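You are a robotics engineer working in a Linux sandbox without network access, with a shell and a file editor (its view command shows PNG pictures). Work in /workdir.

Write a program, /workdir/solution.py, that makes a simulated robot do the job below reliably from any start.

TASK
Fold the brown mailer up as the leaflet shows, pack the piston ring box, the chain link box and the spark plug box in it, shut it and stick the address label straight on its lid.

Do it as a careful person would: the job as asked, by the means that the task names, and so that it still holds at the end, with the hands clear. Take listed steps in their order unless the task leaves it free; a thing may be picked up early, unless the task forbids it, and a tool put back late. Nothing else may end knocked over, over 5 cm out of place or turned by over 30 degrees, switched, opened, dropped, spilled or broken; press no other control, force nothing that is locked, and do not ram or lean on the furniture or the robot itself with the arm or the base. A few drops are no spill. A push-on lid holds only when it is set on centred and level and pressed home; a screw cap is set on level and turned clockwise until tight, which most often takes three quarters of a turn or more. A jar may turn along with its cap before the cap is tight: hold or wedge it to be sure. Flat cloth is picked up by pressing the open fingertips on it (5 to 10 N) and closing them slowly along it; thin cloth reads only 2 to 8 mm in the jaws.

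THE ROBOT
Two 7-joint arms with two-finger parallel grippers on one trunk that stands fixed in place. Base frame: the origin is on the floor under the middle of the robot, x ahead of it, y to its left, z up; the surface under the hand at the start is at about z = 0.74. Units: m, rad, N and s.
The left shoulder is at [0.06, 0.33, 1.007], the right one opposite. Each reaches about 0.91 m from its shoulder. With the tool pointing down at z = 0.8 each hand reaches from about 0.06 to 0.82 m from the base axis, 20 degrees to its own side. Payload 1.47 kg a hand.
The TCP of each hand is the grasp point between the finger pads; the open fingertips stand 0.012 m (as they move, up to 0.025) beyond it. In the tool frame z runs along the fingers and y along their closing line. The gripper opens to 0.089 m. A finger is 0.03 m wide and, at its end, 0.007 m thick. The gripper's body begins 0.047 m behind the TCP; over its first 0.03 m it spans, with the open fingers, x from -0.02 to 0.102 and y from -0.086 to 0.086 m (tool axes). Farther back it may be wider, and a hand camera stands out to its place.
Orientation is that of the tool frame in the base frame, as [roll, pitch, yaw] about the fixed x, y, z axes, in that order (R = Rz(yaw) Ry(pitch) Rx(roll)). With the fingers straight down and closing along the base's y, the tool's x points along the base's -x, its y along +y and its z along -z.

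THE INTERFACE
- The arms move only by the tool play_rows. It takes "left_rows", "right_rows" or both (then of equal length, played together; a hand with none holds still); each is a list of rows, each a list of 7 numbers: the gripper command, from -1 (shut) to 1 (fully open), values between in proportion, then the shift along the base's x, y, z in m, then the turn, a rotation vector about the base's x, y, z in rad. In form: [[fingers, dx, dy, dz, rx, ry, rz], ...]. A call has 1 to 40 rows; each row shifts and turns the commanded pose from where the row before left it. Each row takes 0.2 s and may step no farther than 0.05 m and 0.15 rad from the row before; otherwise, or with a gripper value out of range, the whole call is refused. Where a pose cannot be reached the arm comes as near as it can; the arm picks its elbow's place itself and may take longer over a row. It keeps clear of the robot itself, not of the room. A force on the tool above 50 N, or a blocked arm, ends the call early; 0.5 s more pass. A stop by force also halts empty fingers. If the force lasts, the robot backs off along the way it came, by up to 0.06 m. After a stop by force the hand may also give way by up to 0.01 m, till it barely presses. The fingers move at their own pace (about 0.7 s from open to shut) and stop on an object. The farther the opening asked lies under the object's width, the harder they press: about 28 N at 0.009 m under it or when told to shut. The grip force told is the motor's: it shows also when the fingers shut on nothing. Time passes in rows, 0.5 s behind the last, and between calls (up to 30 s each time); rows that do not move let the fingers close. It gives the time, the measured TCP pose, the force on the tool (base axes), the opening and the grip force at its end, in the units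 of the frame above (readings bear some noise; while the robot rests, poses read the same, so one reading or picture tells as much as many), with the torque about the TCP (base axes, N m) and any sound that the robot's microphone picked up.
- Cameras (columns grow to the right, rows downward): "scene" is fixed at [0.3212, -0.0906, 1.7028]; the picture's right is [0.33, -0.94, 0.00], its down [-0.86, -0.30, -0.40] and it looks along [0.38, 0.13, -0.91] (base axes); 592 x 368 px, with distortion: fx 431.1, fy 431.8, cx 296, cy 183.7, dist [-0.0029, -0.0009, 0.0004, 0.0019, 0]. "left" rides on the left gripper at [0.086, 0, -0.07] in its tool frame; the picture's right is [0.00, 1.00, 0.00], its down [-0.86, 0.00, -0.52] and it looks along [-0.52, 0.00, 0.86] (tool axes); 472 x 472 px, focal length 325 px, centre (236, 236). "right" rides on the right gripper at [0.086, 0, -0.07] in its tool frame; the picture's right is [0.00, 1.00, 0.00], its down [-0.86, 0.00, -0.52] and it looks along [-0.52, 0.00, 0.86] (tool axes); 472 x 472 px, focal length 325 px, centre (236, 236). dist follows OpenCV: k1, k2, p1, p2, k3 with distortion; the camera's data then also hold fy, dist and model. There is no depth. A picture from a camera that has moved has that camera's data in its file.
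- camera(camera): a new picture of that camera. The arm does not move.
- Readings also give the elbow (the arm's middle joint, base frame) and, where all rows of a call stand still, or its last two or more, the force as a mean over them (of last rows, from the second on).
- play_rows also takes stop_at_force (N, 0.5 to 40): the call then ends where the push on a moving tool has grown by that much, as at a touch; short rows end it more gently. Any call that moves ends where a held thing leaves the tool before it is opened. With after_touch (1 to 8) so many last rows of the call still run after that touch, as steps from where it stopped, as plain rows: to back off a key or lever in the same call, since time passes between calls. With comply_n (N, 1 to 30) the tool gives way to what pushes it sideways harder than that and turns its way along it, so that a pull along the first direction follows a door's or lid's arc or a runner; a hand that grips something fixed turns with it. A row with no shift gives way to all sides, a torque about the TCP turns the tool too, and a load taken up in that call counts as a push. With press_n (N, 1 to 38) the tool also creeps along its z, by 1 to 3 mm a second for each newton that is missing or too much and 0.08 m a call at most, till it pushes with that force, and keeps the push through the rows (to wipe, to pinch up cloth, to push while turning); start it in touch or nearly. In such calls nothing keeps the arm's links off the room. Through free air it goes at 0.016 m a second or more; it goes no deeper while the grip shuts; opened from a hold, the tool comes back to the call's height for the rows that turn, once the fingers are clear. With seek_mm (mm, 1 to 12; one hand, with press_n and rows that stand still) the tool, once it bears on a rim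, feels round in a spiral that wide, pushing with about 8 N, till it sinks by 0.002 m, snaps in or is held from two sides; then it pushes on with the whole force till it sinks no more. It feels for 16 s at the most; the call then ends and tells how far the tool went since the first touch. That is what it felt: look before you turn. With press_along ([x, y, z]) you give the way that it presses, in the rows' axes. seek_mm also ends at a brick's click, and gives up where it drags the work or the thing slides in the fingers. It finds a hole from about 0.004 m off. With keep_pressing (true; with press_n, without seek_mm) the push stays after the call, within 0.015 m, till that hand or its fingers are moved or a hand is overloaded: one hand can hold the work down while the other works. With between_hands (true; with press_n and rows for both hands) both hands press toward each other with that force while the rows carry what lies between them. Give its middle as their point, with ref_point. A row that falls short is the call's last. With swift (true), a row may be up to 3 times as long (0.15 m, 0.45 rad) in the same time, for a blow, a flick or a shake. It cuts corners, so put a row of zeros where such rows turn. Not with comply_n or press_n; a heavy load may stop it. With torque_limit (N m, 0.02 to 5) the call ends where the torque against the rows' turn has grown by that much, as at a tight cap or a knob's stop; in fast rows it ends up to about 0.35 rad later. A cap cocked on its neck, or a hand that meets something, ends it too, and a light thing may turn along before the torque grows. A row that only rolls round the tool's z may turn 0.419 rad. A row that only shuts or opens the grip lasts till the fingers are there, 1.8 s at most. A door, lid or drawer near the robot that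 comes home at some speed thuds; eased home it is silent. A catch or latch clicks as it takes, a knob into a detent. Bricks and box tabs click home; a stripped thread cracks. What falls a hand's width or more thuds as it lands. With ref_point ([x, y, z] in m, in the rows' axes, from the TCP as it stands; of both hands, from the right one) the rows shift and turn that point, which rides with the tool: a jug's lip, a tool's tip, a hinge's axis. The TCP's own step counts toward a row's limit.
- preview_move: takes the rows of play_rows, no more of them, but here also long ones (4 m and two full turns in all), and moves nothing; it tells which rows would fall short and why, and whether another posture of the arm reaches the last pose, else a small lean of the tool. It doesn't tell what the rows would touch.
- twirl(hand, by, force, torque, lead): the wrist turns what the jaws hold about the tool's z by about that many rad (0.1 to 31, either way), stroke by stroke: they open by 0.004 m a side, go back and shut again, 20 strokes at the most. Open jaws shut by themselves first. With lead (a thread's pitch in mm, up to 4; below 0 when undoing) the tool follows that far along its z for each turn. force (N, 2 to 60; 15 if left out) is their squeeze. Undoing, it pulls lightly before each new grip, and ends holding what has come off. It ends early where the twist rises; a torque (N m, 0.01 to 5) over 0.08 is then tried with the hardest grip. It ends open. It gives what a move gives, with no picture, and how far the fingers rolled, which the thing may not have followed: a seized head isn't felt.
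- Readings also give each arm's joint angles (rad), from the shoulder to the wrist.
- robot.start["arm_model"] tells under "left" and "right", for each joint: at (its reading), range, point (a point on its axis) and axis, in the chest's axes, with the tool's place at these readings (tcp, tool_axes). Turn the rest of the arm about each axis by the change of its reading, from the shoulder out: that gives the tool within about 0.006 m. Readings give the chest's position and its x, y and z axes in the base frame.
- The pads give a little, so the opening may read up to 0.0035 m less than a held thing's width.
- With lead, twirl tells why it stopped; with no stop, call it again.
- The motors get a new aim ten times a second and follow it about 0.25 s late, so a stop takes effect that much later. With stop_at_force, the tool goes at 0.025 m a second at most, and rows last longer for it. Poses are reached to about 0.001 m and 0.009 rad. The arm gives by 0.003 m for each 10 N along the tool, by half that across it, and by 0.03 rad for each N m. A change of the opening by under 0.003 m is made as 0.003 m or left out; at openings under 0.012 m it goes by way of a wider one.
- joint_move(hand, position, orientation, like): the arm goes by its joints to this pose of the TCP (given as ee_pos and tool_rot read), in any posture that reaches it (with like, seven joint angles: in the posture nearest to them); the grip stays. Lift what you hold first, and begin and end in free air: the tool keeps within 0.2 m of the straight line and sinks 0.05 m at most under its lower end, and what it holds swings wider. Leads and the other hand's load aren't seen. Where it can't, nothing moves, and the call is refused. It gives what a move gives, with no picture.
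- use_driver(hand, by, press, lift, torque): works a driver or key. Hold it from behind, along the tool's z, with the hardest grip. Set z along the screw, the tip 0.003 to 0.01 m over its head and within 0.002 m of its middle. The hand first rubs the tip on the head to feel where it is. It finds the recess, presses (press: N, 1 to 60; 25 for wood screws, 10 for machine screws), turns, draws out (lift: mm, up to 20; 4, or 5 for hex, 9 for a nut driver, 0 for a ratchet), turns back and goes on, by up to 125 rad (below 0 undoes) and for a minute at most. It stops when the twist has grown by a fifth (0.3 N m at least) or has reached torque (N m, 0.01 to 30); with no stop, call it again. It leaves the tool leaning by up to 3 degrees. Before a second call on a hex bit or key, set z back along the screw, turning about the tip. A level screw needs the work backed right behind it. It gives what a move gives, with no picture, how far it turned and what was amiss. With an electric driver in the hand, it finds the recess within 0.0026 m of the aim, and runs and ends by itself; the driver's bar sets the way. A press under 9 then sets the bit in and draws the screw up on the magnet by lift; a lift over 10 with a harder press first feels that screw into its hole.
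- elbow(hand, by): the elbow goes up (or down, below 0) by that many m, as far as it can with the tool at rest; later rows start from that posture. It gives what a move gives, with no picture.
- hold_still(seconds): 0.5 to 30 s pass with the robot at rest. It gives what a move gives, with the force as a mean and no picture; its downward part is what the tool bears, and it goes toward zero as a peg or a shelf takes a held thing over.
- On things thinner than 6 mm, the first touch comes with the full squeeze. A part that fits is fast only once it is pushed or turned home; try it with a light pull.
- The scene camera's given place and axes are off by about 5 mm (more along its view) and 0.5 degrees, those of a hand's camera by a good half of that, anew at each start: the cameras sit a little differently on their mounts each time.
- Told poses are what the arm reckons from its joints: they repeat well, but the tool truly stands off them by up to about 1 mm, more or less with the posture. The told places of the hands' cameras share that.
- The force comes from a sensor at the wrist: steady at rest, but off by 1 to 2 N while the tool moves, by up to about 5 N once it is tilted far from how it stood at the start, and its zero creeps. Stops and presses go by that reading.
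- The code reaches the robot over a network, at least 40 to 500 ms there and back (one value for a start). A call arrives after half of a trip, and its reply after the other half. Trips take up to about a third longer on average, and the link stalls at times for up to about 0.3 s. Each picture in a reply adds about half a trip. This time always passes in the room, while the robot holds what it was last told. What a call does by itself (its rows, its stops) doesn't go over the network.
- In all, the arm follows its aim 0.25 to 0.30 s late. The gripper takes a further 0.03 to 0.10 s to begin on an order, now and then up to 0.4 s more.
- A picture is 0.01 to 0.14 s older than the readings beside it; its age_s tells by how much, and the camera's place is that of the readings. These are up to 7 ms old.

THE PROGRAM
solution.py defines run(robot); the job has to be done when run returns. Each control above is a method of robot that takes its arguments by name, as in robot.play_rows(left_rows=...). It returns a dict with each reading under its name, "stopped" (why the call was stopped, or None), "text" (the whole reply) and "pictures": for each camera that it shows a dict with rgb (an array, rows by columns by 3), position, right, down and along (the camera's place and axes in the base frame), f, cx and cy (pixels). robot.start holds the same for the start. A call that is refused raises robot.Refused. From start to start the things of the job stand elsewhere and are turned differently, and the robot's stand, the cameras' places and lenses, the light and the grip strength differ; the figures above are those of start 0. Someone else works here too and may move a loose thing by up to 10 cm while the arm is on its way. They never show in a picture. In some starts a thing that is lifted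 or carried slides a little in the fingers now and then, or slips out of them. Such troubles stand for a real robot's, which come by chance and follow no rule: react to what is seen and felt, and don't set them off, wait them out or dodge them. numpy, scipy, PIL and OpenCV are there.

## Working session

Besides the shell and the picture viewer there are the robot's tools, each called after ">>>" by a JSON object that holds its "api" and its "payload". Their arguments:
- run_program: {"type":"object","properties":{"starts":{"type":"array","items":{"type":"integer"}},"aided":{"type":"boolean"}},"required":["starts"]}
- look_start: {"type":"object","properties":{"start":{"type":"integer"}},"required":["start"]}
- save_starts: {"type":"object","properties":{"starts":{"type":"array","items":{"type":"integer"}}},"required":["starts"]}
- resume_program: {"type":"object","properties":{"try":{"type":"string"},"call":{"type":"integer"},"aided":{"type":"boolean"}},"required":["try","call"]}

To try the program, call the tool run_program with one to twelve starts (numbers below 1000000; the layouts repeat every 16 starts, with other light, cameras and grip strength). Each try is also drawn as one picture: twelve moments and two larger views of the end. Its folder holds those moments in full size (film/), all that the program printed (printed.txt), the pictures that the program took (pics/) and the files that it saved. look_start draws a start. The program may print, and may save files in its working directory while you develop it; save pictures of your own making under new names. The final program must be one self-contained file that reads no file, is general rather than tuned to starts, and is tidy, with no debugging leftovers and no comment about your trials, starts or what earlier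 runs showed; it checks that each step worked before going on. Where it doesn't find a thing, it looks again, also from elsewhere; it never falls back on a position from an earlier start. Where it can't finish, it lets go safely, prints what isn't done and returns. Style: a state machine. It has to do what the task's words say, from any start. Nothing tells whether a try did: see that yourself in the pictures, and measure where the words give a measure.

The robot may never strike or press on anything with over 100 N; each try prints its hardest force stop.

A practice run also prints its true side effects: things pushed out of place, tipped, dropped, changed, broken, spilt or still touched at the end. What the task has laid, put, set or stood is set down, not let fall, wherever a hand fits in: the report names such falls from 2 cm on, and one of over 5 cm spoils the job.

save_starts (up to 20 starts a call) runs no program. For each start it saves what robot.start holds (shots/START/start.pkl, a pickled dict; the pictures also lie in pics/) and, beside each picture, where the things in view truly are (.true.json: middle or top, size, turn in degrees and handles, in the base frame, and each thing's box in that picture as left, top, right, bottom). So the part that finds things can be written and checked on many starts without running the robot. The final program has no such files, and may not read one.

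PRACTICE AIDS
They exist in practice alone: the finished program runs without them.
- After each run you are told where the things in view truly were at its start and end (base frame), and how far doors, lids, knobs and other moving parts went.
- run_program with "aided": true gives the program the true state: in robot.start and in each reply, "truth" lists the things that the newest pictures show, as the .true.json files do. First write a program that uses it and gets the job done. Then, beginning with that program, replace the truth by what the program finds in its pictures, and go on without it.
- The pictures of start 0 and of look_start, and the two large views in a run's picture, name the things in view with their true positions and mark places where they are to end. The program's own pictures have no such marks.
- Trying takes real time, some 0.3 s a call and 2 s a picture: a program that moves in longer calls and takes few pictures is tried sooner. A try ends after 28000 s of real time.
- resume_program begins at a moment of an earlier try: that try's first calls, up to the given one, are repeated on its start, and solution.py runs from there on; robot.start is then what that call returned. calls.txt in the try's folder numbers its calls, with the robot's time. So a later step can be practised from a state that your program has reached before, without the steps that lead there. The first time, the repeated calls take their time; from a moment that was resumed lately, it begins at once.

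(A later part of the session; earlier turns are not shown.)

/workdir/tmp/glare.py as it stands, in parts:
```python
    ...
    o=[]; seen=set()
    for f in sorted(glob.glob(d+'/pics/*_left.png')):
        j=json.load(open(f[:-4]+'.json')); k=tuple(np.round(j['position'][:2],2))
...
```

>>> {"api": "run_program", "payload": {"starts": [109,110,111,102,108,113]}}

```text
start 109: the program ran to its end; ended at 1595 s after 651 calls; force stops 0; side effects: none; picture: runs/105_start109/film.png
truly, at the start (base frame, m): brown mailer middle [0.459, -0.053, 0.741], turned -94.0 degrees; piston ring box middle [0.447, 0.264, 0.748], turned -10.0 degrees; brown mailer inside top [0.463, -0.053, 0.743], turned -94.0 degrees; chain link box middle [0.726, 0.177, 0.748], turned 61.0 degrees; spark plug box middle [0.581, 0.235, 0.75], turned -64.0 degrees; address label middle [0.638, -0.281, 0.815], turned -114.0 degrees; brown mailer right outer wall middle [0.45, -0.175, 0.741], turned to -0.0 degrees (shut 90.0, open 0.0); brown mailer right wall top middle [0.447, -0.21, 0.741], turned to 0.0 degrees (shut 90.0, open 0.0); brown mailer right back ear middle [0.535, -0.17, 0.741], turned to 0.0 degrees (shut 90.0, open 0.0); brown mailer right inner wall middle [0.445, -0.244, 0.741], turned to 0.0 degrees (shut 90.0, open 0.0); brown mailer right front ear middle [0.367, -0.158, 0.741], turned to -0.0 degrees (shut 90.0, open 0.0); brown mailer back wall middle [0.544, -0.059, 0.741], turned to -0.0 degrees (shut 90.0, open 0.0); brown mailer right lid wing middle [0.62, -0.168, 0.741], turned to 0.0 degrees (shut 90.0, open 0.0); brown mailer front wall middle [0.374, -0.047, 0.741], turned to 0.0 degrees (shut 90.0, open 0.0); brown mailer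 lid middle [0.628, -0.066, 0.741], turned to -0.0 degrees (shut 90.0, open 0.0); brown mailer left inner wall middle [0.473, 0.138, 0.741], turned to 0.0 degrees (shut 90.0, open 0.0)
truly, at the end (base frame, m): brown mailer middle [0.526, -0.01, 0.741], turned -90.0 degrees; address label middle [0.523, -0.03, 0.804], turned -91.0 degrees; brown mailer right wall top middle [0.527, -0.098, 0.805], turned to 80.0 degrees (shut 90.0, open 0.0); brown mailer left wall top middle [0.526, 0.078, 0.805], turned to 81.5 degrees (shut 90.0, open 0.0); brown mailer right lid wing middle [0.528, -0.088, 0.779], turned to 94.1 degrees (shut 90.0, open 0.0); brown mailer right outer wall middle [0.527, -0.101, 0.773], turned to 89.6 degrees (shut 90.0, open 0.0); brown mailer left lid wing middle [0.527, 0.067, 0.779], turned to 96.6 degrees (shut 90.0, open 0.0); brown mailer right inner wall middle [0.527, -0.094, 0.775], turned to 99.2 degrees (shut 90.0, open 0.0); brown mailer left outer wall middle [0.526, 0.081, 0.773], turned to 89.6 degrees (shut 90.0, open 0.0); brown mailer left inner wall middle [0.526, 0.074, 0.775], turned to 97.8 degrees (shut 90.0, open 0.0); brown mailer lid middle [0.527, -0.01, 0.802], turned to 91.5 degrees (shut 90.0, open 0.0); brown mailer back wall middle [0.58, -0.01, 0.773], turned to 91.0 degrees (shut 90.0, open 0.0); label feeder middle [0.682, -0.301, 0.777], turned -114.0 degrees; brown mailer front wall middle [0.472, -0.011, 0.773], turned to 89.4 degrees (shut 90.0, open 0.0); brown mailer tuck flap middle [0.475, -0.011, 0.772], turned to 88.1 degrees (shut 90.0, open 0.0); new cylinder barrel middle [0.44, 0.428, 0.778], turned -90.0 degrees
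truly, parts that move: brown mailer right outer wall turns from 90 (shut) to 0 (open) degrees: -0 at the start, -0 to 90.5 on the way, 89.6 at the end; brown mailer right wall top turns from 90 (shut) to 0 (open) degrees: 0 at the start, -1.1 to 83.5 on the way, 80 at the end; brown mailer right back ear turns from 90 (shut) to 0 (open) degrees: 0 at the start, -55.1 to 149.6 on the way, 89.5 at the end; brown mailer right inner wall turns from 90 (shut) to 0 (open) degrees: 0 at the start, 0 to 154.6 on the way, 99.2 at the end; brown mailer right front ear turns from 90 (shut) to 0 (open) degrees: -0 at the start, -35.3 to 152.7 on the way, 89.5 at the end; brown mailer back wall turns from 90 (shut) to 0 (open) degrees: -0 at the start, -0 to 154.1 on the way, 91 at the end; brown mailer right lid wing turns from 90 (shut) to 0 (open) degrees: 0 at the start, -0.9 to 159.1 on the way, 94.1 at the end; brown mailer front wall turns from 90 (shut) to 0 (open) degrees: 0 at the start, -0.1 to 148.7 on the way, 89.4 at the end
pack: a box has slipped out of the jaws

start 110: the program ran to its end; ended at 1414 s after 629 calls; force stops 0; side effects: none; picture: runs/105_start110/film.png
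truly, at the start (base frame, m): brown mailer middle [0.528, 0.063, 0.741], turned -91.0 degrees; piston ring box middle [0.742, 0.257, 0.748], turned -129.0 degrees; brown mailer inside top [0.532, 0.062, 0.743], turned -91.0 degrees; chain link box middle [0.659, 0.275, 0.748], turned -154.0 degrees; spark plug box middle [0.634, 0.371, 0.75], turned 124.0 degrees; address label middle [0.582, -0.234, 0.815], turned -118.0 degrees; brown mailer right inner wall middle [0.525, -0.129, 0.741], turned to 0.0 degrees (shut 90.0, open 0.0); brown mailer right front ear middle [0.442, -0.047, 0.741], turned to -0.0 degrees (shut 90.0, open 0.0); brown mailer right wall top middle [0.525, -0.095, 0.741], turned to 0.0 degrees (shut 90.0, open 0.0); brown mailer right outer wall middle [0.526, -0.06, 0.741], turned to -0.0 degrees (shut 90.0, open 0.0); label feeder middle [0.625, -0.257, 0.777], turned -118.0 degrees; brown mailer right back ear middle [0.61, -0.05, 0.741], turned to 0.0 degrees (shut 90.0, open 0.0); brown mailer front wall middle [0.443, 0.064, 0.741], turned to 0.0 degrees (shut 90.0, open 0.0); brown mailer left front ear middle [0.445, 0.175, 0.741], turned to -0.0 degrees (shut 90.0, open 0.0); brown mailer left inner wall middle [0.531, 0.254, 0.741], turned to 0.0 degrees (shut 90.0, open 0.0); brown mailer left wall top middle [0.53, 0.22, 0.741], turned to 0.0 degrees (shut 90.0, open 0.0)
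truly, at the end (base frame, m): brown mailer middle [0.524, 0.067, 0.741], turned -90.0 degrees; address label middle [0.52, 0.047, 0.804], turned -91.0 degrees; brown mailer left wall top middle [0.524, 0.155, 0.805], turned to 83.4 degrees (shut 90.0, open 0.0); brown mailer right wall top middle [0.524, -0.021, 0.805], turned to 74.8 degrees (shut 90.0, open 0.0); brown mailer left lid wing middle [0.525, 0.144, 0.779], turned to 95.3 degrees (shut 90.0, open 0.0); brown mailer left outer wall middle [0.524, 0.158, 0.773], turned to 89.6 degrees (shut 90.0, open 0.0); brown mailer right lid wing middle [0.525, -0.011, 0.779], turned to 94.7 degrees (shut 90.0, open 0.0); brown mailer right outer wall middle [0.524, -0.024, 0.773], turned to 89.8 degrees (shut 90.0, open 0.0); brown mailer left inner wall middle [0.524, 0.151, 0.774], turned to 96.0 degrees (shut 90.0, open 0.0); brown mailer right inner wall middle [0.524, -0.017, 0.775], turned to 104.3 degrees (shut 90.0, open 0.0); brown mailer lid middle [0.524, 0.067, 0.802], turned to 91.5 degrees (shut 90.0, open 0.0); label feeder middle [0.623, -0.256, 0.777], turned -117.0 degrees; brown mailer back wall middle [0.577, 0.067, 0.773], turned to 91.0 degrees (shut 90.0, open 0.0); brown mailer front wall middle [0.47, 0.067, 0.773], turned to 89.4 degrees (shut 90.0, open 0.0); brown mailer tuck flap middle [0.473, 0.067, 0.772], turned to 88.1 degrees (shut 90.0, open 0.0); new cylinder barrel middle [0.44, 0.528, 0.778], turned -90.0 degrees
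truly, parts that move: brown mailer right inner wall turns from 90 (shut) to 0 (open) degrees: 0 at the start, 0 to 154.5 on the way, 104.3 at the end; brown mailer right front ear turns from 90 (shut) to 0 (open) degrees: -0 at the start, -30.7 to 150.5 on the way, 89.5 at the end; brown mailer right wall top turns from 90 (shut) to 0 (open) degrees: 0 at the start, 0 to 80.7 on the way, 74.8 at the end; brown mailer right outer wall turns from 90 (shut) to 0 (open) degrees: -0 at the start, -0.1 to 90.5 on the way, 89.8 at the end; brown mailer right back ear turns from 90 (shut) to 0 (open) degrees: 0 at the start, -59.5 to 151.5 on the way, 89.5 at the end; brown mailer front wall turns from 90 (shut) to 0 (open) degrees: 0 at the start, -2.8 to 147.7 on the way, 89.4 at the end; brown mailer left front ear turns from 90 (shut) to 0 (open) degrees: -0 at the start, -30.7 to 152.7 on the way, 89.5 at the end; brown mailer left inner wall turns from 90 (shut) to 0 (open) degrees: 0 at the start, 0 to 154.5 on the way, 96 at the end

start 111: the program ran to its end; ended at 1332 s after 629 calls; force stops 0; side effects: none; picture: runs/105_start111/film.png
truly, at the start (base frame, m): brown mailer middle [0.562, 0.033, 0.741], turned -107.0 degrees; piston ring box middle [0.671, 0.363, 0.748], turned 52.0 degrees; brown mailer inside top [0.565, 0.032, 0.743], turned -107.0 degrees; chain link box middle [0.773, 0.255, 0.748], turned -103.0 degrees; spark plug box middle [0.773, 0.358, 0.75], turned 93.0 degrees; address label middle [0.693, -0.323, 0.815], turned -97.0 degrees; brown mailer right front ear middle [0.449, -0.049, 0.741], turned to -0.0 degrees (shut 90.0, open 0.0); brown mailer right outer wall middle [0.526, -0.084, 0.741],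 turned to -0.0 degrees (shut 90.0, open 0.0); brown mailer right wall top middle [0.515, -0.117, 0.741], turned to 0.0 degrees (shut 90.0, open 0.0); brown mailer right inner wall middle [0.505, -0.15, 0.741], turned to 0.0 degrees (shut 90.0, open 0.0); brown mailer front wall middle [0.48, 0.058, 0.741], turned to 0.0 degrees (shut 90.0, open 0.0); brown mailer right back ear middle [0.609, -0.098, 0.741], turned to 0.0 degrees (shut 90.0, open 0.0); brown mailer back wall middle [0.644, 0.008, 0.741], turned to -0.0 degrees (shut 90.0, open 0.0); brown mailer left front ear middle [0.514, 0.164, 0.741], turned to -0.0 degrees (shut 90.0, open 0.0); brown mailer right lid wing middle [0.694, -0.115, 0.741], turned to 0.0 degrees (shut 90.0, open 0.0); brown mailer left outer wall middle [0.598, 0.15, 0.741], turned to -0.0 degrees (shut 90.0, open 0.0)
truly, at the end (base frame, m): brown mailer middle [0.52, 0.003, 0.741], turned -91.0 degrees; address label middle [0.517, -0.017, 0.804], turned -92.0 degrees; brown mailer right wall top middle [0.518, -0.085, 0.805], turned to 77.8 degrees (shut 90.0, open 0.0); brown mailer left wall top middle [0.522, 0.091, 0.805], turned to 75.6 degrees (shut 90.0, open 0.0); brown mailer right lid wing middle [0.52, -0.074, 0.779], turned to 96.1 degrees (shut 90.0, open 0.0); brown mailer right outer wall middle [0.518, -0.088, 0.773], turned to 89.7 degrees (shut 90.0, open 0.0); brown mailer right inner wall middle [0.519, -0.081, 0.775], turned to 101.4 degrees (shut 90.0, open 0.0); brown mailer left lid wing middle [0.523, 0.081, 0.779], turned to 94.4 degrees (shut 90.0, open 0.0); brown mailer left outer wall middle [0.522, 0.094, 0.773], turned to 89.7 degrees (shut 90.0, open 0.0); brown mailer left inner wall middle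 [0.521, 0.087, 0.775], turned to 103.5 degrees (shut 90.0, open 0.0); brown mailer lid middle [0.52, 0.003, 0.802], turned to 91.5 degrees (shut 90.0, open 0.0); brown mailer back wall middle [0.573, 0.002, 0.773], turned to 91.0 degrees (shut 90.0, open 0.0); brown mailer front wall middle [0.466, 0.004, 0.773], turned to 89.3 degrees (shut 90.0, open 0.0); brown mailer tuck flap middle [0.469, 0.004, 0.772], turned to 88.1 degrees (shut 90.0, open 0.0); label feeder middle [0.739, -0.329, 0.777], turned -97.0 degrees; new cylinder barrel middle [0.54, 0.478, 0.778], turned -90.0 degrees
truly, parts that move: brown mailer right front ear turns from 90 (shut) to 0 (open) degrees: -0 at the start, -27.9 to 151.7 on the way, 89.5 at the end; brown mailer right outer wall turns from 90 (shut) to 0 (open) degrees: -0 at the start, -0.1 to 90.5 on the way, 89.7 at the end; brown mailer right wall top turns from 90 (shut) to 0 (open) degrees: 0 at the start, 0 to 83 on the way, 77.8 at the end; brown mailer right inner wall turns from 90 (shut) to 0 (open) degrees: 0 at the start, 0 to 154.5 on the way, 101.4 at the end; brown mailer front wall turns from 90 (shut) to 0 (open) degrees: 0 at the start, -3.1 to 147 on the way, 89.3 at the end; brown mailer right back ear turns from 90 (shut) to 0 (open) degrees: 0 at the start, -57.3 to 151.7 on the way, 89.5 at the end; brown mailer back wall turns from 90 (shut) to 0 (open) degrees: -0 at the start, -0 to 154.8 on the way, 91 at the end; brown mailer left front ear turns from 90 (shut) to 0 (open) degrees: -0 at the start, -27.9 to 152.2 on the way, 89.5 at the end

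start 102: the program ran to its end; ended at 1383 s after 667 calls; force stops 0; side effects: none; picture: runs/105_start102/film.png
truly, at the start (base frame, m): brown mailer middle [0.583, -0.064, 0.741], turned -56.0 degrees; piston ring box middle [0.78, 0.231, 0.748], turned 53.0 degrees; brown mailer inside top [0.586, -0.062, 0.743], turned -56.0 degrees; chain link box middle [0.65, 0.247, 0.748], turned 176.0 degrees; spark plug box middle [0.55, 0.238, 0.75], turned -31.0 degrees; address label middle [0.746, -0.373, 0.815], turned -63.0 degrees; brown mailer left inner wall middle [0.476, 0.095, 0.741], turned to 0.0 degrees (shut 90.0, open 0.0); brown mailer front wall middle [0.512, -0.111, 0.741], turned to 0.0 degrees (shut 90.0, open 0.0); new cylinder barrel middle [0.54, 0.428, 0.778], turned -90.0 degrees; brown mailer left wall top middle [0.495, 0.067, 0.741], turned to 0.0 degrees (shut 90.0, open 0.0); brown mailer right front ear middle [0.575, -0.203, 0.741], turned to -0.0 degrees (shut 90.0, open 0.0); brown mailer left front ear middle [0.451, -0.018, 0.741], turned to -0.0 degrees (shut 90.0, open 0.0); brown mailer left outer wall middle [0.515, 0.038, 0.741], turned to -0.0 degrees (shut 90.0, open 0.0); brown mailer left back ear middle [0.591, 0.075, 0.741], turned to 0.0 degrees (shut 90.0, open 0.0); brown mailer right outer wall middle [0.651, -0.165, 0.741], turned to -0.0 degrees (shut 90.0, open 0.0); brown mailer right wall top middle [0.671, -0.194, 0.741], turned to 0.0 degrees (shut 90.0, open 0.0)
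truly, at the end (base frame, m): brown mailer middle [0.512, -0.005, 0.741], turned -88.0 degrees; address label middle [0.51, -0.025, 0.804], turned -89.0 degrees; brown mailer right wall top middle [0.515, -0.093, 0.805], turned to 76.5 degrees (shut 90.0, open 0.0); brown mailer left wall top middle [0.51, 0.083, 0.805], turned to 79.1 degrees (shut 90.0, open 0.0); brown mailer left lid wing middle [0.512, 0.073, 0.779], turned to 93.1 degrees (shut 90.0, open 0.0); brown mailer right lid wing middle [0.516, -0.082, 0.779], turned to 96.1 degrees (shut 90.0, open 0.0); brown mailer left outer wall middle [0.51, 0.086, 0.773], turned to 89.7 degrees (shut 90.0, open 0.0); brown mailer right outer wall middle [0.515, -0.096, 0.773], turned to 89.7 degrees (shut 90.0, open 0.0); brown mailer right inner wall middle [0.515, -0.089, 0.775], turned to 102.7 degrees (shut 90.0, open 0.0); brown mailer left inner wall middle [0.51, 0.079, 0.775], turned to 100.2 degrees (shut 90.0, open 0.0); brown mailer lid middle [0.513, -0.005, 0.802], turned to 91.5 degrees (shut 90.0, open 0.0); brown mailer back wall middle [0.566, -0.004, 0.773], turned to 91.0 degrees (shut 90.0, open 0.0); brown mailer front wall middle [0.458, -0.007, 0.773], turned to 89.4 degrees (shut 90.0, open 0.0); brown mailer tuck flap middle [0.461, -0.006, 0.772], turned to 88.1 degrees (shut 90.0, open 0.0); new cylinder barrel middle [0.54, 0.428, 0.778], turned -90.0 degrees; new cylinder head middle [0.667, 0.428, 0.766], turned -90.0 degrees
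truly, parts that move: brown mailer left inner wall turns from 90 (shut) to 0 (open) degrees: 0 at the start, 0 to 154.6 on the way, 100.2 at the end; brown mailer front wall turns from 90 (shut) to 0 (open) degrees: 0 at the start, -3.3 to 148.1 on the way, 89.4 at the end; brown mailer left wall top turns from 90 (shut) to 0 (open) degrees: 0 at the start, -0.1 to 82 on the way, 79.1 at the end; brown mailer right front ear turns from 90 (shut) to 0 (open) degrees: -0 at the start, -32.5 to 154.2 on the way, 89.5 at the end; brown mailer left front ear turns from 90 (shut) to 0 (open) degrees: -0 at the start, -32.5 to 152.3 on the way, 89.5 at the end; brown mailer left outer wall turns from 90 (shut) to 0 (open) degrees: -0 at the start, -0 to 90.5 on the way, 89.7 at the end; brown mailer left back ear turns from 90 (shut) to 0 (open) degrees: 0 at the start, -55.9 to 153.6 on the way, 89.5 at the end; brown mailer right outer wall turns from 90 (shut) to 0 (open) degrees: -0 at the start, -0.1 to 90.5 on the way, 89.7 at the end

start 108: the program ran to its end; ended at 1640 s after 672 calls; force stops 0; side effects: none; picture: runs/105_start108/film.png
truly, at the start (base frame, m): brown mailer middle [0.585, 0.001, 0.741], turned -29.0 degrees; piston ring box middle [0.643, 0.332, 0.748], turned -124.0 degrees; brown mailer inside top [0.587, 0.005, 0.743], turned -29.0 degrees; chain link box middle [0.774, 0.306, 0.748], turned 135.0 degrees; spark plug box middle [0.475, 0.273, 0.75], turned -101.0 degrees; address label middle [0.699, -0.335, 0.815], turned -56.0 degrees; brown mailer left front ear middle [0.447, -0.019, 0.741], turned to -0.0 degrees (shut 90.0, open 0.0); brown mailer front wall middle [0.544, -0.073, 0.741], turned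 to 0.0 degrees (shut 90.0, open 0.0); brown mailer left outer wall middle [0.478, 0.06, 0.741], turned to -0.0 degrees (shut 90.0, open 0.0); brown mailer left wall top middle [0.447, 0.077, 0.741], turned to -0.0 degrees (shut 90.0, open 0.0); brown mailer left inner wall middle [0.417, 0.094, 0.741], turned to 0.0 degrees (shut 90.0, open 0.0); brown mailer right front ear middle [0.642, -0.126, 0.741], turned to -0.0 degrees (shut 90.0, open 0.0); brown mailer left back ear middle [0.528, 0.129, 0.741], turned to 0.0 degrees (shut 90.0, open 0.0); brown mailer back wall middle [0.627, 0.076, 0.741], turned to -0.0 degrees (shut 90.0, open 0.0); brown mailer right outer wall middle [0.693, -0.058, 0.741], turned to -0.0 degrees (shut 90.0, open 0.0); new cylinder barrel middle [0.49, 0.478, 0.778], turned -90.0 degrees
truly, at the end (base frame, m): brown mailer middle [0.524, -0.005, 0.741], turned -90.0 degrees; address label middle [0.521, -0.024, 0.804], turned -91.0 degrees; brown mailer right wall top middle [0.524, -0.092, 0.805], turned to 79.8 degrees (shut 90.0, open 0.0); brown mailer left wall top middle [0.524, 0.083, 0.805], turned to 81.3 degrees (shut 90.0, open 0.0); brown mailer left lid wing middle [0.526, 0.073, 0.779], turned to 93.6 degrees (shut 90.0, open 0.0); brown mailer right lid wing middle [0.526, -0.081, 0.779], turned to 96.8 degrees (shut 90.0, open 0.0); brown mailer right outer wall middle [0.524, -0.096, 0.773], turned to 89.6 degrees (shut 90.0, open 0.0); brown mailer left outer wall middle [0.524, 0.086, 0.773], turned to 89.6 degrees (shut 90.0, open 0.0); brown mailer right inner wall middle [0.524, -0.089, 0.775], turned to 99.5 degrees (shut 90.0, open 0.0); brown mailer left inner wall middle [0.524, 0.079, 0.775], turned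 to 97.9 degrees (shut 90.0, open 0.0); brown mailer lid middle [0.525, -0.005, 0.802], turned to 91.5 degrees (shut 90.0, open 0.0); brown mailer back wall middle [0.578, -0.005, 0.773], turned to 91.0 degrees (shut 90.0, open 0.0); brown mailer front wall middle [0.47, -0.005, 0.773], turned to 89.4 degrees (shut 90.0, open 0.0); brown mailer tuck flap middle [0.473, -0.005, 0.772], turned to 88.1 degrees (shut 90.0, open 0.0); label feeder middle [0.737, -0.309, 0.777], turned -57.0 degrees; new cylinder barrel middle [0.49, 0.478, 0.778], turned -90.0 degrees
truly, parts that move: brown mailer left front ear turns from 90 (shut) to 0 (open) degrees: -0 at the start, -36.8 to 154.5 on the way, 89.5 at the end; brown mailer front wall turns from 90 (shut) to 0 (open) degrees: 0 at the start, -2.4 to 149.1 on the way, 89.4 at the end; brown mailer left outer wall turns from 90 (shut) to 0 (open) degrees: -0 at the start, -0.1 to 90.5 on the way, 89.6 at the end; brown mailer left wall top turns from 90 (shut) to 0 (open) degrees: -0 at the start, -0.2 to 84.8 on the way, 81.3 at the end; brown mailer left inner wall turns from 90 (shut) to 0 (open) degrees: 0 at the start, 0 to 154.5 on the way, 97.9 at the end; brown mailer right front ear turns from 90 (shut) to 0 (open) degrees: -0 at the start, -36.8 to 151.8 on the way, 89.5 at the end; brown mailer left back ear turns from 90 (shut) to 0 (open) degrees: 0 at the start, -59.2 to 154 on the way, 89.5 at the end; brown mailer back wall turns from 90 (shut) to 0 (open) degrees: -0 at the start, -0 to 155.4 on the way, 91 at the end

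start 113: the program ran to its end; ended at 1475 s after 663 calls; force stops 0; side effects: none; picture: runs/105_start113/film.png
truly, at the start (base frame, m): brown mailer middle [0.454, -0.142, 0.741], turned -81.0 degrees; piston ring box middle [0.708, 0.054, 0.748], turned 110.0 degrees; brown mailer inside top [0.458, -0.141, 0.743], turned -81.0 degrees; chain link box middle [0.571, 0.142, 0.748], turned -66.0 degrees; spark plug box middle [0.624, 0.244, 0.75], turned -107.0 degrees; address label middle [0.594, -0.346, 0.815], turned -84.0 degrees; brown mailer left inner wall middle [0.425, 0.048, 0.741], turned to 0.0 degrees (shut 90.0, open 0.0); brown mailer left wall top middle [0.43, 0.014, 0.741], turned to 0.0 degrees (shut 90.0, open 0.0); brown mailer left outer wall middle [0.435, -0.021, 0.741], turned to -0.0 degrees (shut 90.0, open 0.0); brown mailer left back ear middle [0.52, -0.019, 0.741], turned to 0.0 degrees (shut 90.0, open 0.0); brown mailer left front ear middle [0.354, -0.044, 0.741], turned to -0.0 degrees (shut 90.0, open 0.0); brown mailer left lid wing middle [0.606, -0.015, 0.741], turned to 0.0 degrees (shut 90.0, open 0.0); brown mailer right front ear middle [0.387, -0.264, 0.741], turned to -0.0 degrees (shut 90.0, open 0.0); new cylinder barrel middle [0.44, 0.378, 0.778], turned -90.0 degrees; brown mailer right outer wall middle [0.472, -0.263, 0.741], turned to -0.0 degrees (shut 90.0, open 0.0); brown mailer front wall middle [0.37, -0.155, 0.741], turned to 0.0 degrees (shut 90.0, open 0.0)
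truly, at the end (base frame, m): brown mailer middle [0.525, 0.002, 0.741], turned -90.0 degrees; address label middle [0.522, -0.018, 0.804], turned -91.0 degrees; brown mailer right wall top middle [0.525, -0.086, 0.805], turned to 81.2 degrees (shut 90.0, open 0.0); brown mailer left wall top middle [0.524, 0.09, 0.805], turned to 81.5 degrees (shut 90.0, open 0.0); brown mailer right lid wing middle [0.526, -0.075, 0.779], turned to 96.2 degrees (shut 90.0, open 0.0); brown mailer right outer wall middle [0.525, -0.089, 0.773], turned to 89.6 degrees (shut 90.0, open 0.0); brown mailer left lid wing middle [0.526, 0.08, 0.779], turned to 94.0 degrees (shut 90.0, open 0.0); brown mailer left outer wall middle [0.524, 0.093, 0.773], turned to 89.6 degrees (shut 90.0, open 0.0); brown mailer right inner wall middle [0.525, -0.082, 0.775], turned to 98.1 degrees (shut 90.0, open 0.0); brown mailer left inner wall middle [0.524, 0.086, 0.775], turned to 97.8 degrees (shut 90.0, open 0.0); brown mailer lid middle [0.525, 0.002, 0.802], turned to 91.5 degrees (shut 90.0, open 0.0); brown mailer back wall middle [0.578, 0.002, 0.773], turned to 91.0 degrees (shut 90.0, open 0.0); brown mailer front wall middle [0.47, 0.002, 0.773], turned to 89.4 degrees (shut 90.0, open 0.0); brown mailer tuck flap middle [0.473, 0.002, 0.772], turned to 88.1 degrees (shut 90.0, open 0.0); label feeder middle [0.642, -0.341, 0.777], turned -84.0 degrees; new cylinder barrel middle [0.44, 0.378, 0.778], turned -90.0 degrees
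truly, parts that move: brown mailer left inner wall turns from 90 (shut) to 0 (open) degrees: 0 at the start, -0.1 to 154.6 on the way, 97.8 at the end; brown mailer left wall top turns from 90 (shut) to 0 (open) degrees: 0 at the start, -0.1 to 84.7 on the way, 81.5 at the end; brown mailer left outer wall turns from 90 (shut) to 0 (open) degrees: -0 at the start, -0.1 to 90.5 on the way, 89.6 at the end; brown mailer left back ear turns from 90 (shut) to 0 (open) degrees: 0 at the start, -57.8 to 157 on the way, 89.5 at the end; brown mailer left front ear turns from 90 (shut) to 0 (open) degrees: -0 at the start, -27.9 to 152.1 on the way, 89.5 at the end; brown mailer left lid wing turns from 90 (shut) to 0 (open) degrees: 0 at the start, -1.5 to 159.6 on the way, 94 at the end; brown mailer right front ear turns from 90 (shut) to 0 (open) degrees: -0 at the start, -27.9 to 153.3 on the way, 89.5 at the end; brown mailer right outer wall turns from 90 (shut) to 0 (open) degrees: -0 at the start, -0.1 to 90.5 on the way, 89.6 at the end
```

```bash
cd /workdir; cat > chk.py <<'P'
"""chk.py RUNNO: per start, the packed mailer (left camera, most box colour seen late) and the finished parcel."""
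import sys,glob,os,cv2,numpy as np
rows=[]
for d in sorted(glob.glob(f'/workdir/runs/{sys.argv[1]}_start*')):
    L=sorted(glob.glob(d+'/pics/*_left.png'),key=lambda f:int(os.path.basename(f).split('_')[0])); 
    def score(f):
        h=cv2.cvtColor(cv2.imread(f)[100:330,130:340],cv2.COLOR_BGR2HSV); H,S=h[...,0].astype(int),h[...,1]
        return min((((H<6)|(H>172))&(S>130)).sum()/3,((H>98)&(H<122)&(S>90)).sum(),((H>20)&(H<32)&(S>150)).sum())
    best=max(L[len(L)//2:],key=score)
    ims=[cv2.resize(cv2.imread(best)[60:380,76:396],(240,240)),cv2.resize(cv2.imread(L[-1])[0:400,36:436],(240,240))]
    im=np.vstack(ims); cv2.putText(im,d.split('start')[1],(4,18),0,.6,(0,255,255),2); rows.append(im)
cv2.imwrite('/workdir/tmp/chk.png',np.hstack(rows))
P
python3 chk.py 105; grep -h -i "thud" runs/105_start109/calls.txt | cut -c1-200 | head -3
```

```text
(no output)
```

View /workdir/tmp/chk.png

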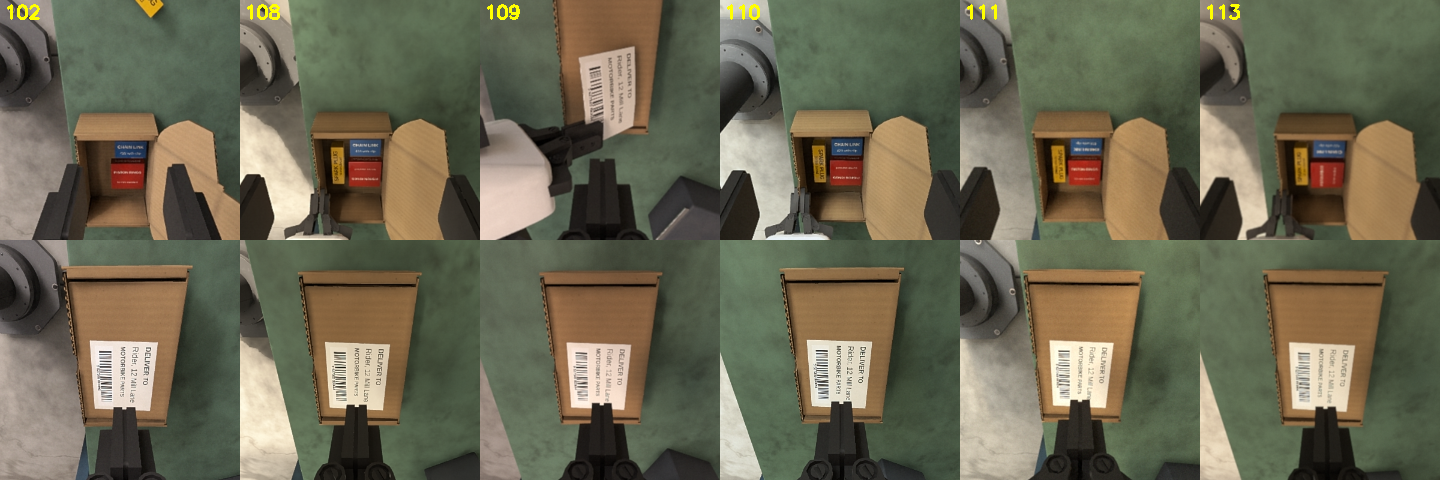

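```bash
cd /workdir; cat > chk.py <<'P'
"""chk.py RUNNO: per start, the packed mailer and the finished parcel, from the left camera."""
import sys,glob,os,cv2,numpy as np
rows=[]
for d in sorted(glob.glob(f'/workdir/runs/{sys.argv[1]}_start*')):
    L=sorted(glob.glob(d+'/pics/*_left.png'),key=lambda f:int(os.path.basename(f).split('_')[0]))
    def blue(f):
        h=cv2.cvtColor(cv2.imread(f)[170:300,200:330],cv2.COLOR_BGR2HSV); H,S=h[...,0].astype(int),h[...,1]
        return ((H>98)&(H<125)&(S>70)&(h[...,2]>50)).sum()>400
    best=[f for f in L if blue(f)][-1]
    ims=[cv2.resize(cv2.imread(best)[100:380,106:386],(220,220)),cv2.resize(cv2.imread(L[-1])[0:400,36:436],(220,220))]
    im=np.vstack(ims); cv2.putText(im,d.split('start')[1],(4,18),0,.6,(0,255,255),2); rows.append(im)
cv2.imwrite('/workdir/tmp/chk.png',np.hstack(rows))
P
python3 chk.py 105
```

```text
(no output)
```

View /workdir/tmp/chk.png

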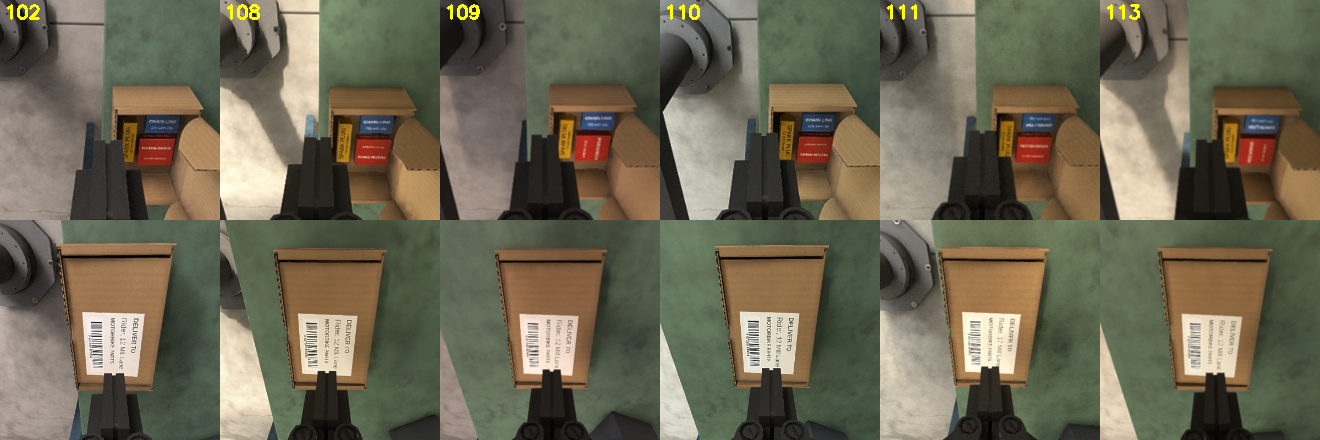

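```bash
cd /workdir; python3 - <<'P'
import ast,re,collections
src=open('solution.py').read(); t=ast.parse(src)
words=collections.Counter(re.findall(r'\w+',src))
for n in ast.walk(t):
    if isinstance(n,(ast.FunctionDef,ast.ClassDef)) and words[n.name]<2: print('unused def',n.name)
    if isinstance(n,(ast.Import,ast.ImportFrom)):
        for a in n.names:
            if words[a.asname or a.name]<2: print('unused import',a.name)
for n in t.body:
    if isinstance(n,ast.Assign):
        for x in ast.walk(n.targets[0]):
            if isinstance(x,ast.Name) and words[x.id]<2: print('unused const',x.id)
for f in ast.walk(t):
    if isinstance(f,ast.FunctionDef):
        st={x.id for x in ast.walk(f) if isinstance(x,ast.Name) and isinstance(x.ctx,ast.Store)}|{a.arg for a in f.args.args}
        ld={x.id for x in ast.walk(f) if isinstance(x,ast.Name) and isinstance(x.ctx,ast.Load)}
        u=st-ld-{'_','self'}
        if u: print('unused local',f.name,u)
P
grep -n "#" solution.py; grep -n -B2 -A1 "^# Vision\|^# Motion\|^# Planning\|^# The job\|    # Folding\|    # Packing\|    # Shutting\|    # Labelling\|    # Choosing" solution.py | cut -c1-70 | head -60; grep -n "print(" solution.py
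```

```text
unused local square_up {'stroke'}
unused local take_label {'attempt'}
78:# Shapes: every thing is a list of convex solids, each given by its corners.
160:# Vision
162:# Log ratios of red and of blue to green, against those of the table.
428:# Motion
768:# Planning
838:# The job
911:    # Looking
1044:    # Getting ready
1129:    # Carrying boxes
1235:    # Folding
1447:    # Packing
1527:    # Shutting
1653:    # Labelling
1774:    # Choosing the step, and getting over troubles
158-
159-
160:# Vision
161-
--
426-
427-
428:# Motion
429-
--
766-        return angles[-1]
767-
768:# Planning
769-
--
836-
837-
838:# The job
839-
--
1233-        arms.go(LEFT, at_height(pose, CARRY))
1234-
1235:    # Folding
1236-
--
1445-        return self.next_step()
1446-
1447:    # Packing
1448-
--
1525-        return self.next_step()
1526-
1527:    # Shutting
1528-
--
1651-        return self.next_step()
1652-
1653:    # Labelling
1654-
--
1772-        return None
1773-
1774:    # Choosing the step, and getting over troubles
1775-
1513:                print(f'The {name} stays where it has fallen in the mailer.')
1768:            print('The label has come to lie crooked.')
1770:            print('The lid has come up again.')
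1864:                print(f'{step.__name__}: {trouble}')
1867:        print('Not done:', ', '.join(words for step, words in steps.items() if step not in self.done))
1878:                print(f'{state}: {trouble}')
```

```bash
cd /workdir && cmp solution.py final_v1.py && echo same && wc solution.py && grep -n "for stroke in\|for attempt in" solution.py && cat chk.py && head -5 src/e_plan.py && tail -5 src/d_*.py
```

```text
same
 1883 11249 93408 solution.py
755:        for attempt in range(6):
984:        for attempt in range(2):
1108:        for stroke in range(10):
1168:        for attempt in range(5):
1681:        for attempt in range(4):
"""chk.py RUNNO: per start, the packed mailer and the finished parcel, from the left camera."""
import sys,glob,os,cv2,numpy as np
rows=[]
for d in sorted(glob.glob(f'/workdir/runs/{sys.argv[1]}_start*')):
    L=sorted(glob.glob(d+'/pics/*_left.png'),key=lambda f:int(os.path.basename(f).split('_')[0]))
    def blue(f):
        h=cv2.cvtColor(cv2.imread(f)[170:300,200:330],cv2.COLOR_BGR2HSV); H,S=h[...,0].astype(int),h[...,1]
        return ((H>98)&(H<125)&(S>70)&(h[...,2]>50)).sum()>400
    best=[f for f in L if blue(f)][-1]
    ims=[cv2.resize(cv2.imread(best)[100:380,106:386],(220,220)),cv2.resize(cv2.imread(L[-1])[0:400,36:436],(220,220))]
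    im=np.vstack(ims); cv2.putText(im,d.split('start')[1],(4,18),0,.6,(0,255,255),2); rows.append(im)
cv2.imwrite('/workdir/tmp/chk.png',np.hstack(rows))

# Planning

def at_places(places, points):
    """The points of a thing at each of many places."""
        for start, end in zip(angles, angles[1:]):
            self.go(hand, *map(pose, np.linspace(start, end, int((end - start) / 2.5) + 2)[1:]), step=10)
            if bearing_force(end) < 0.2 * force:
                return start
        return angles[-1]
```

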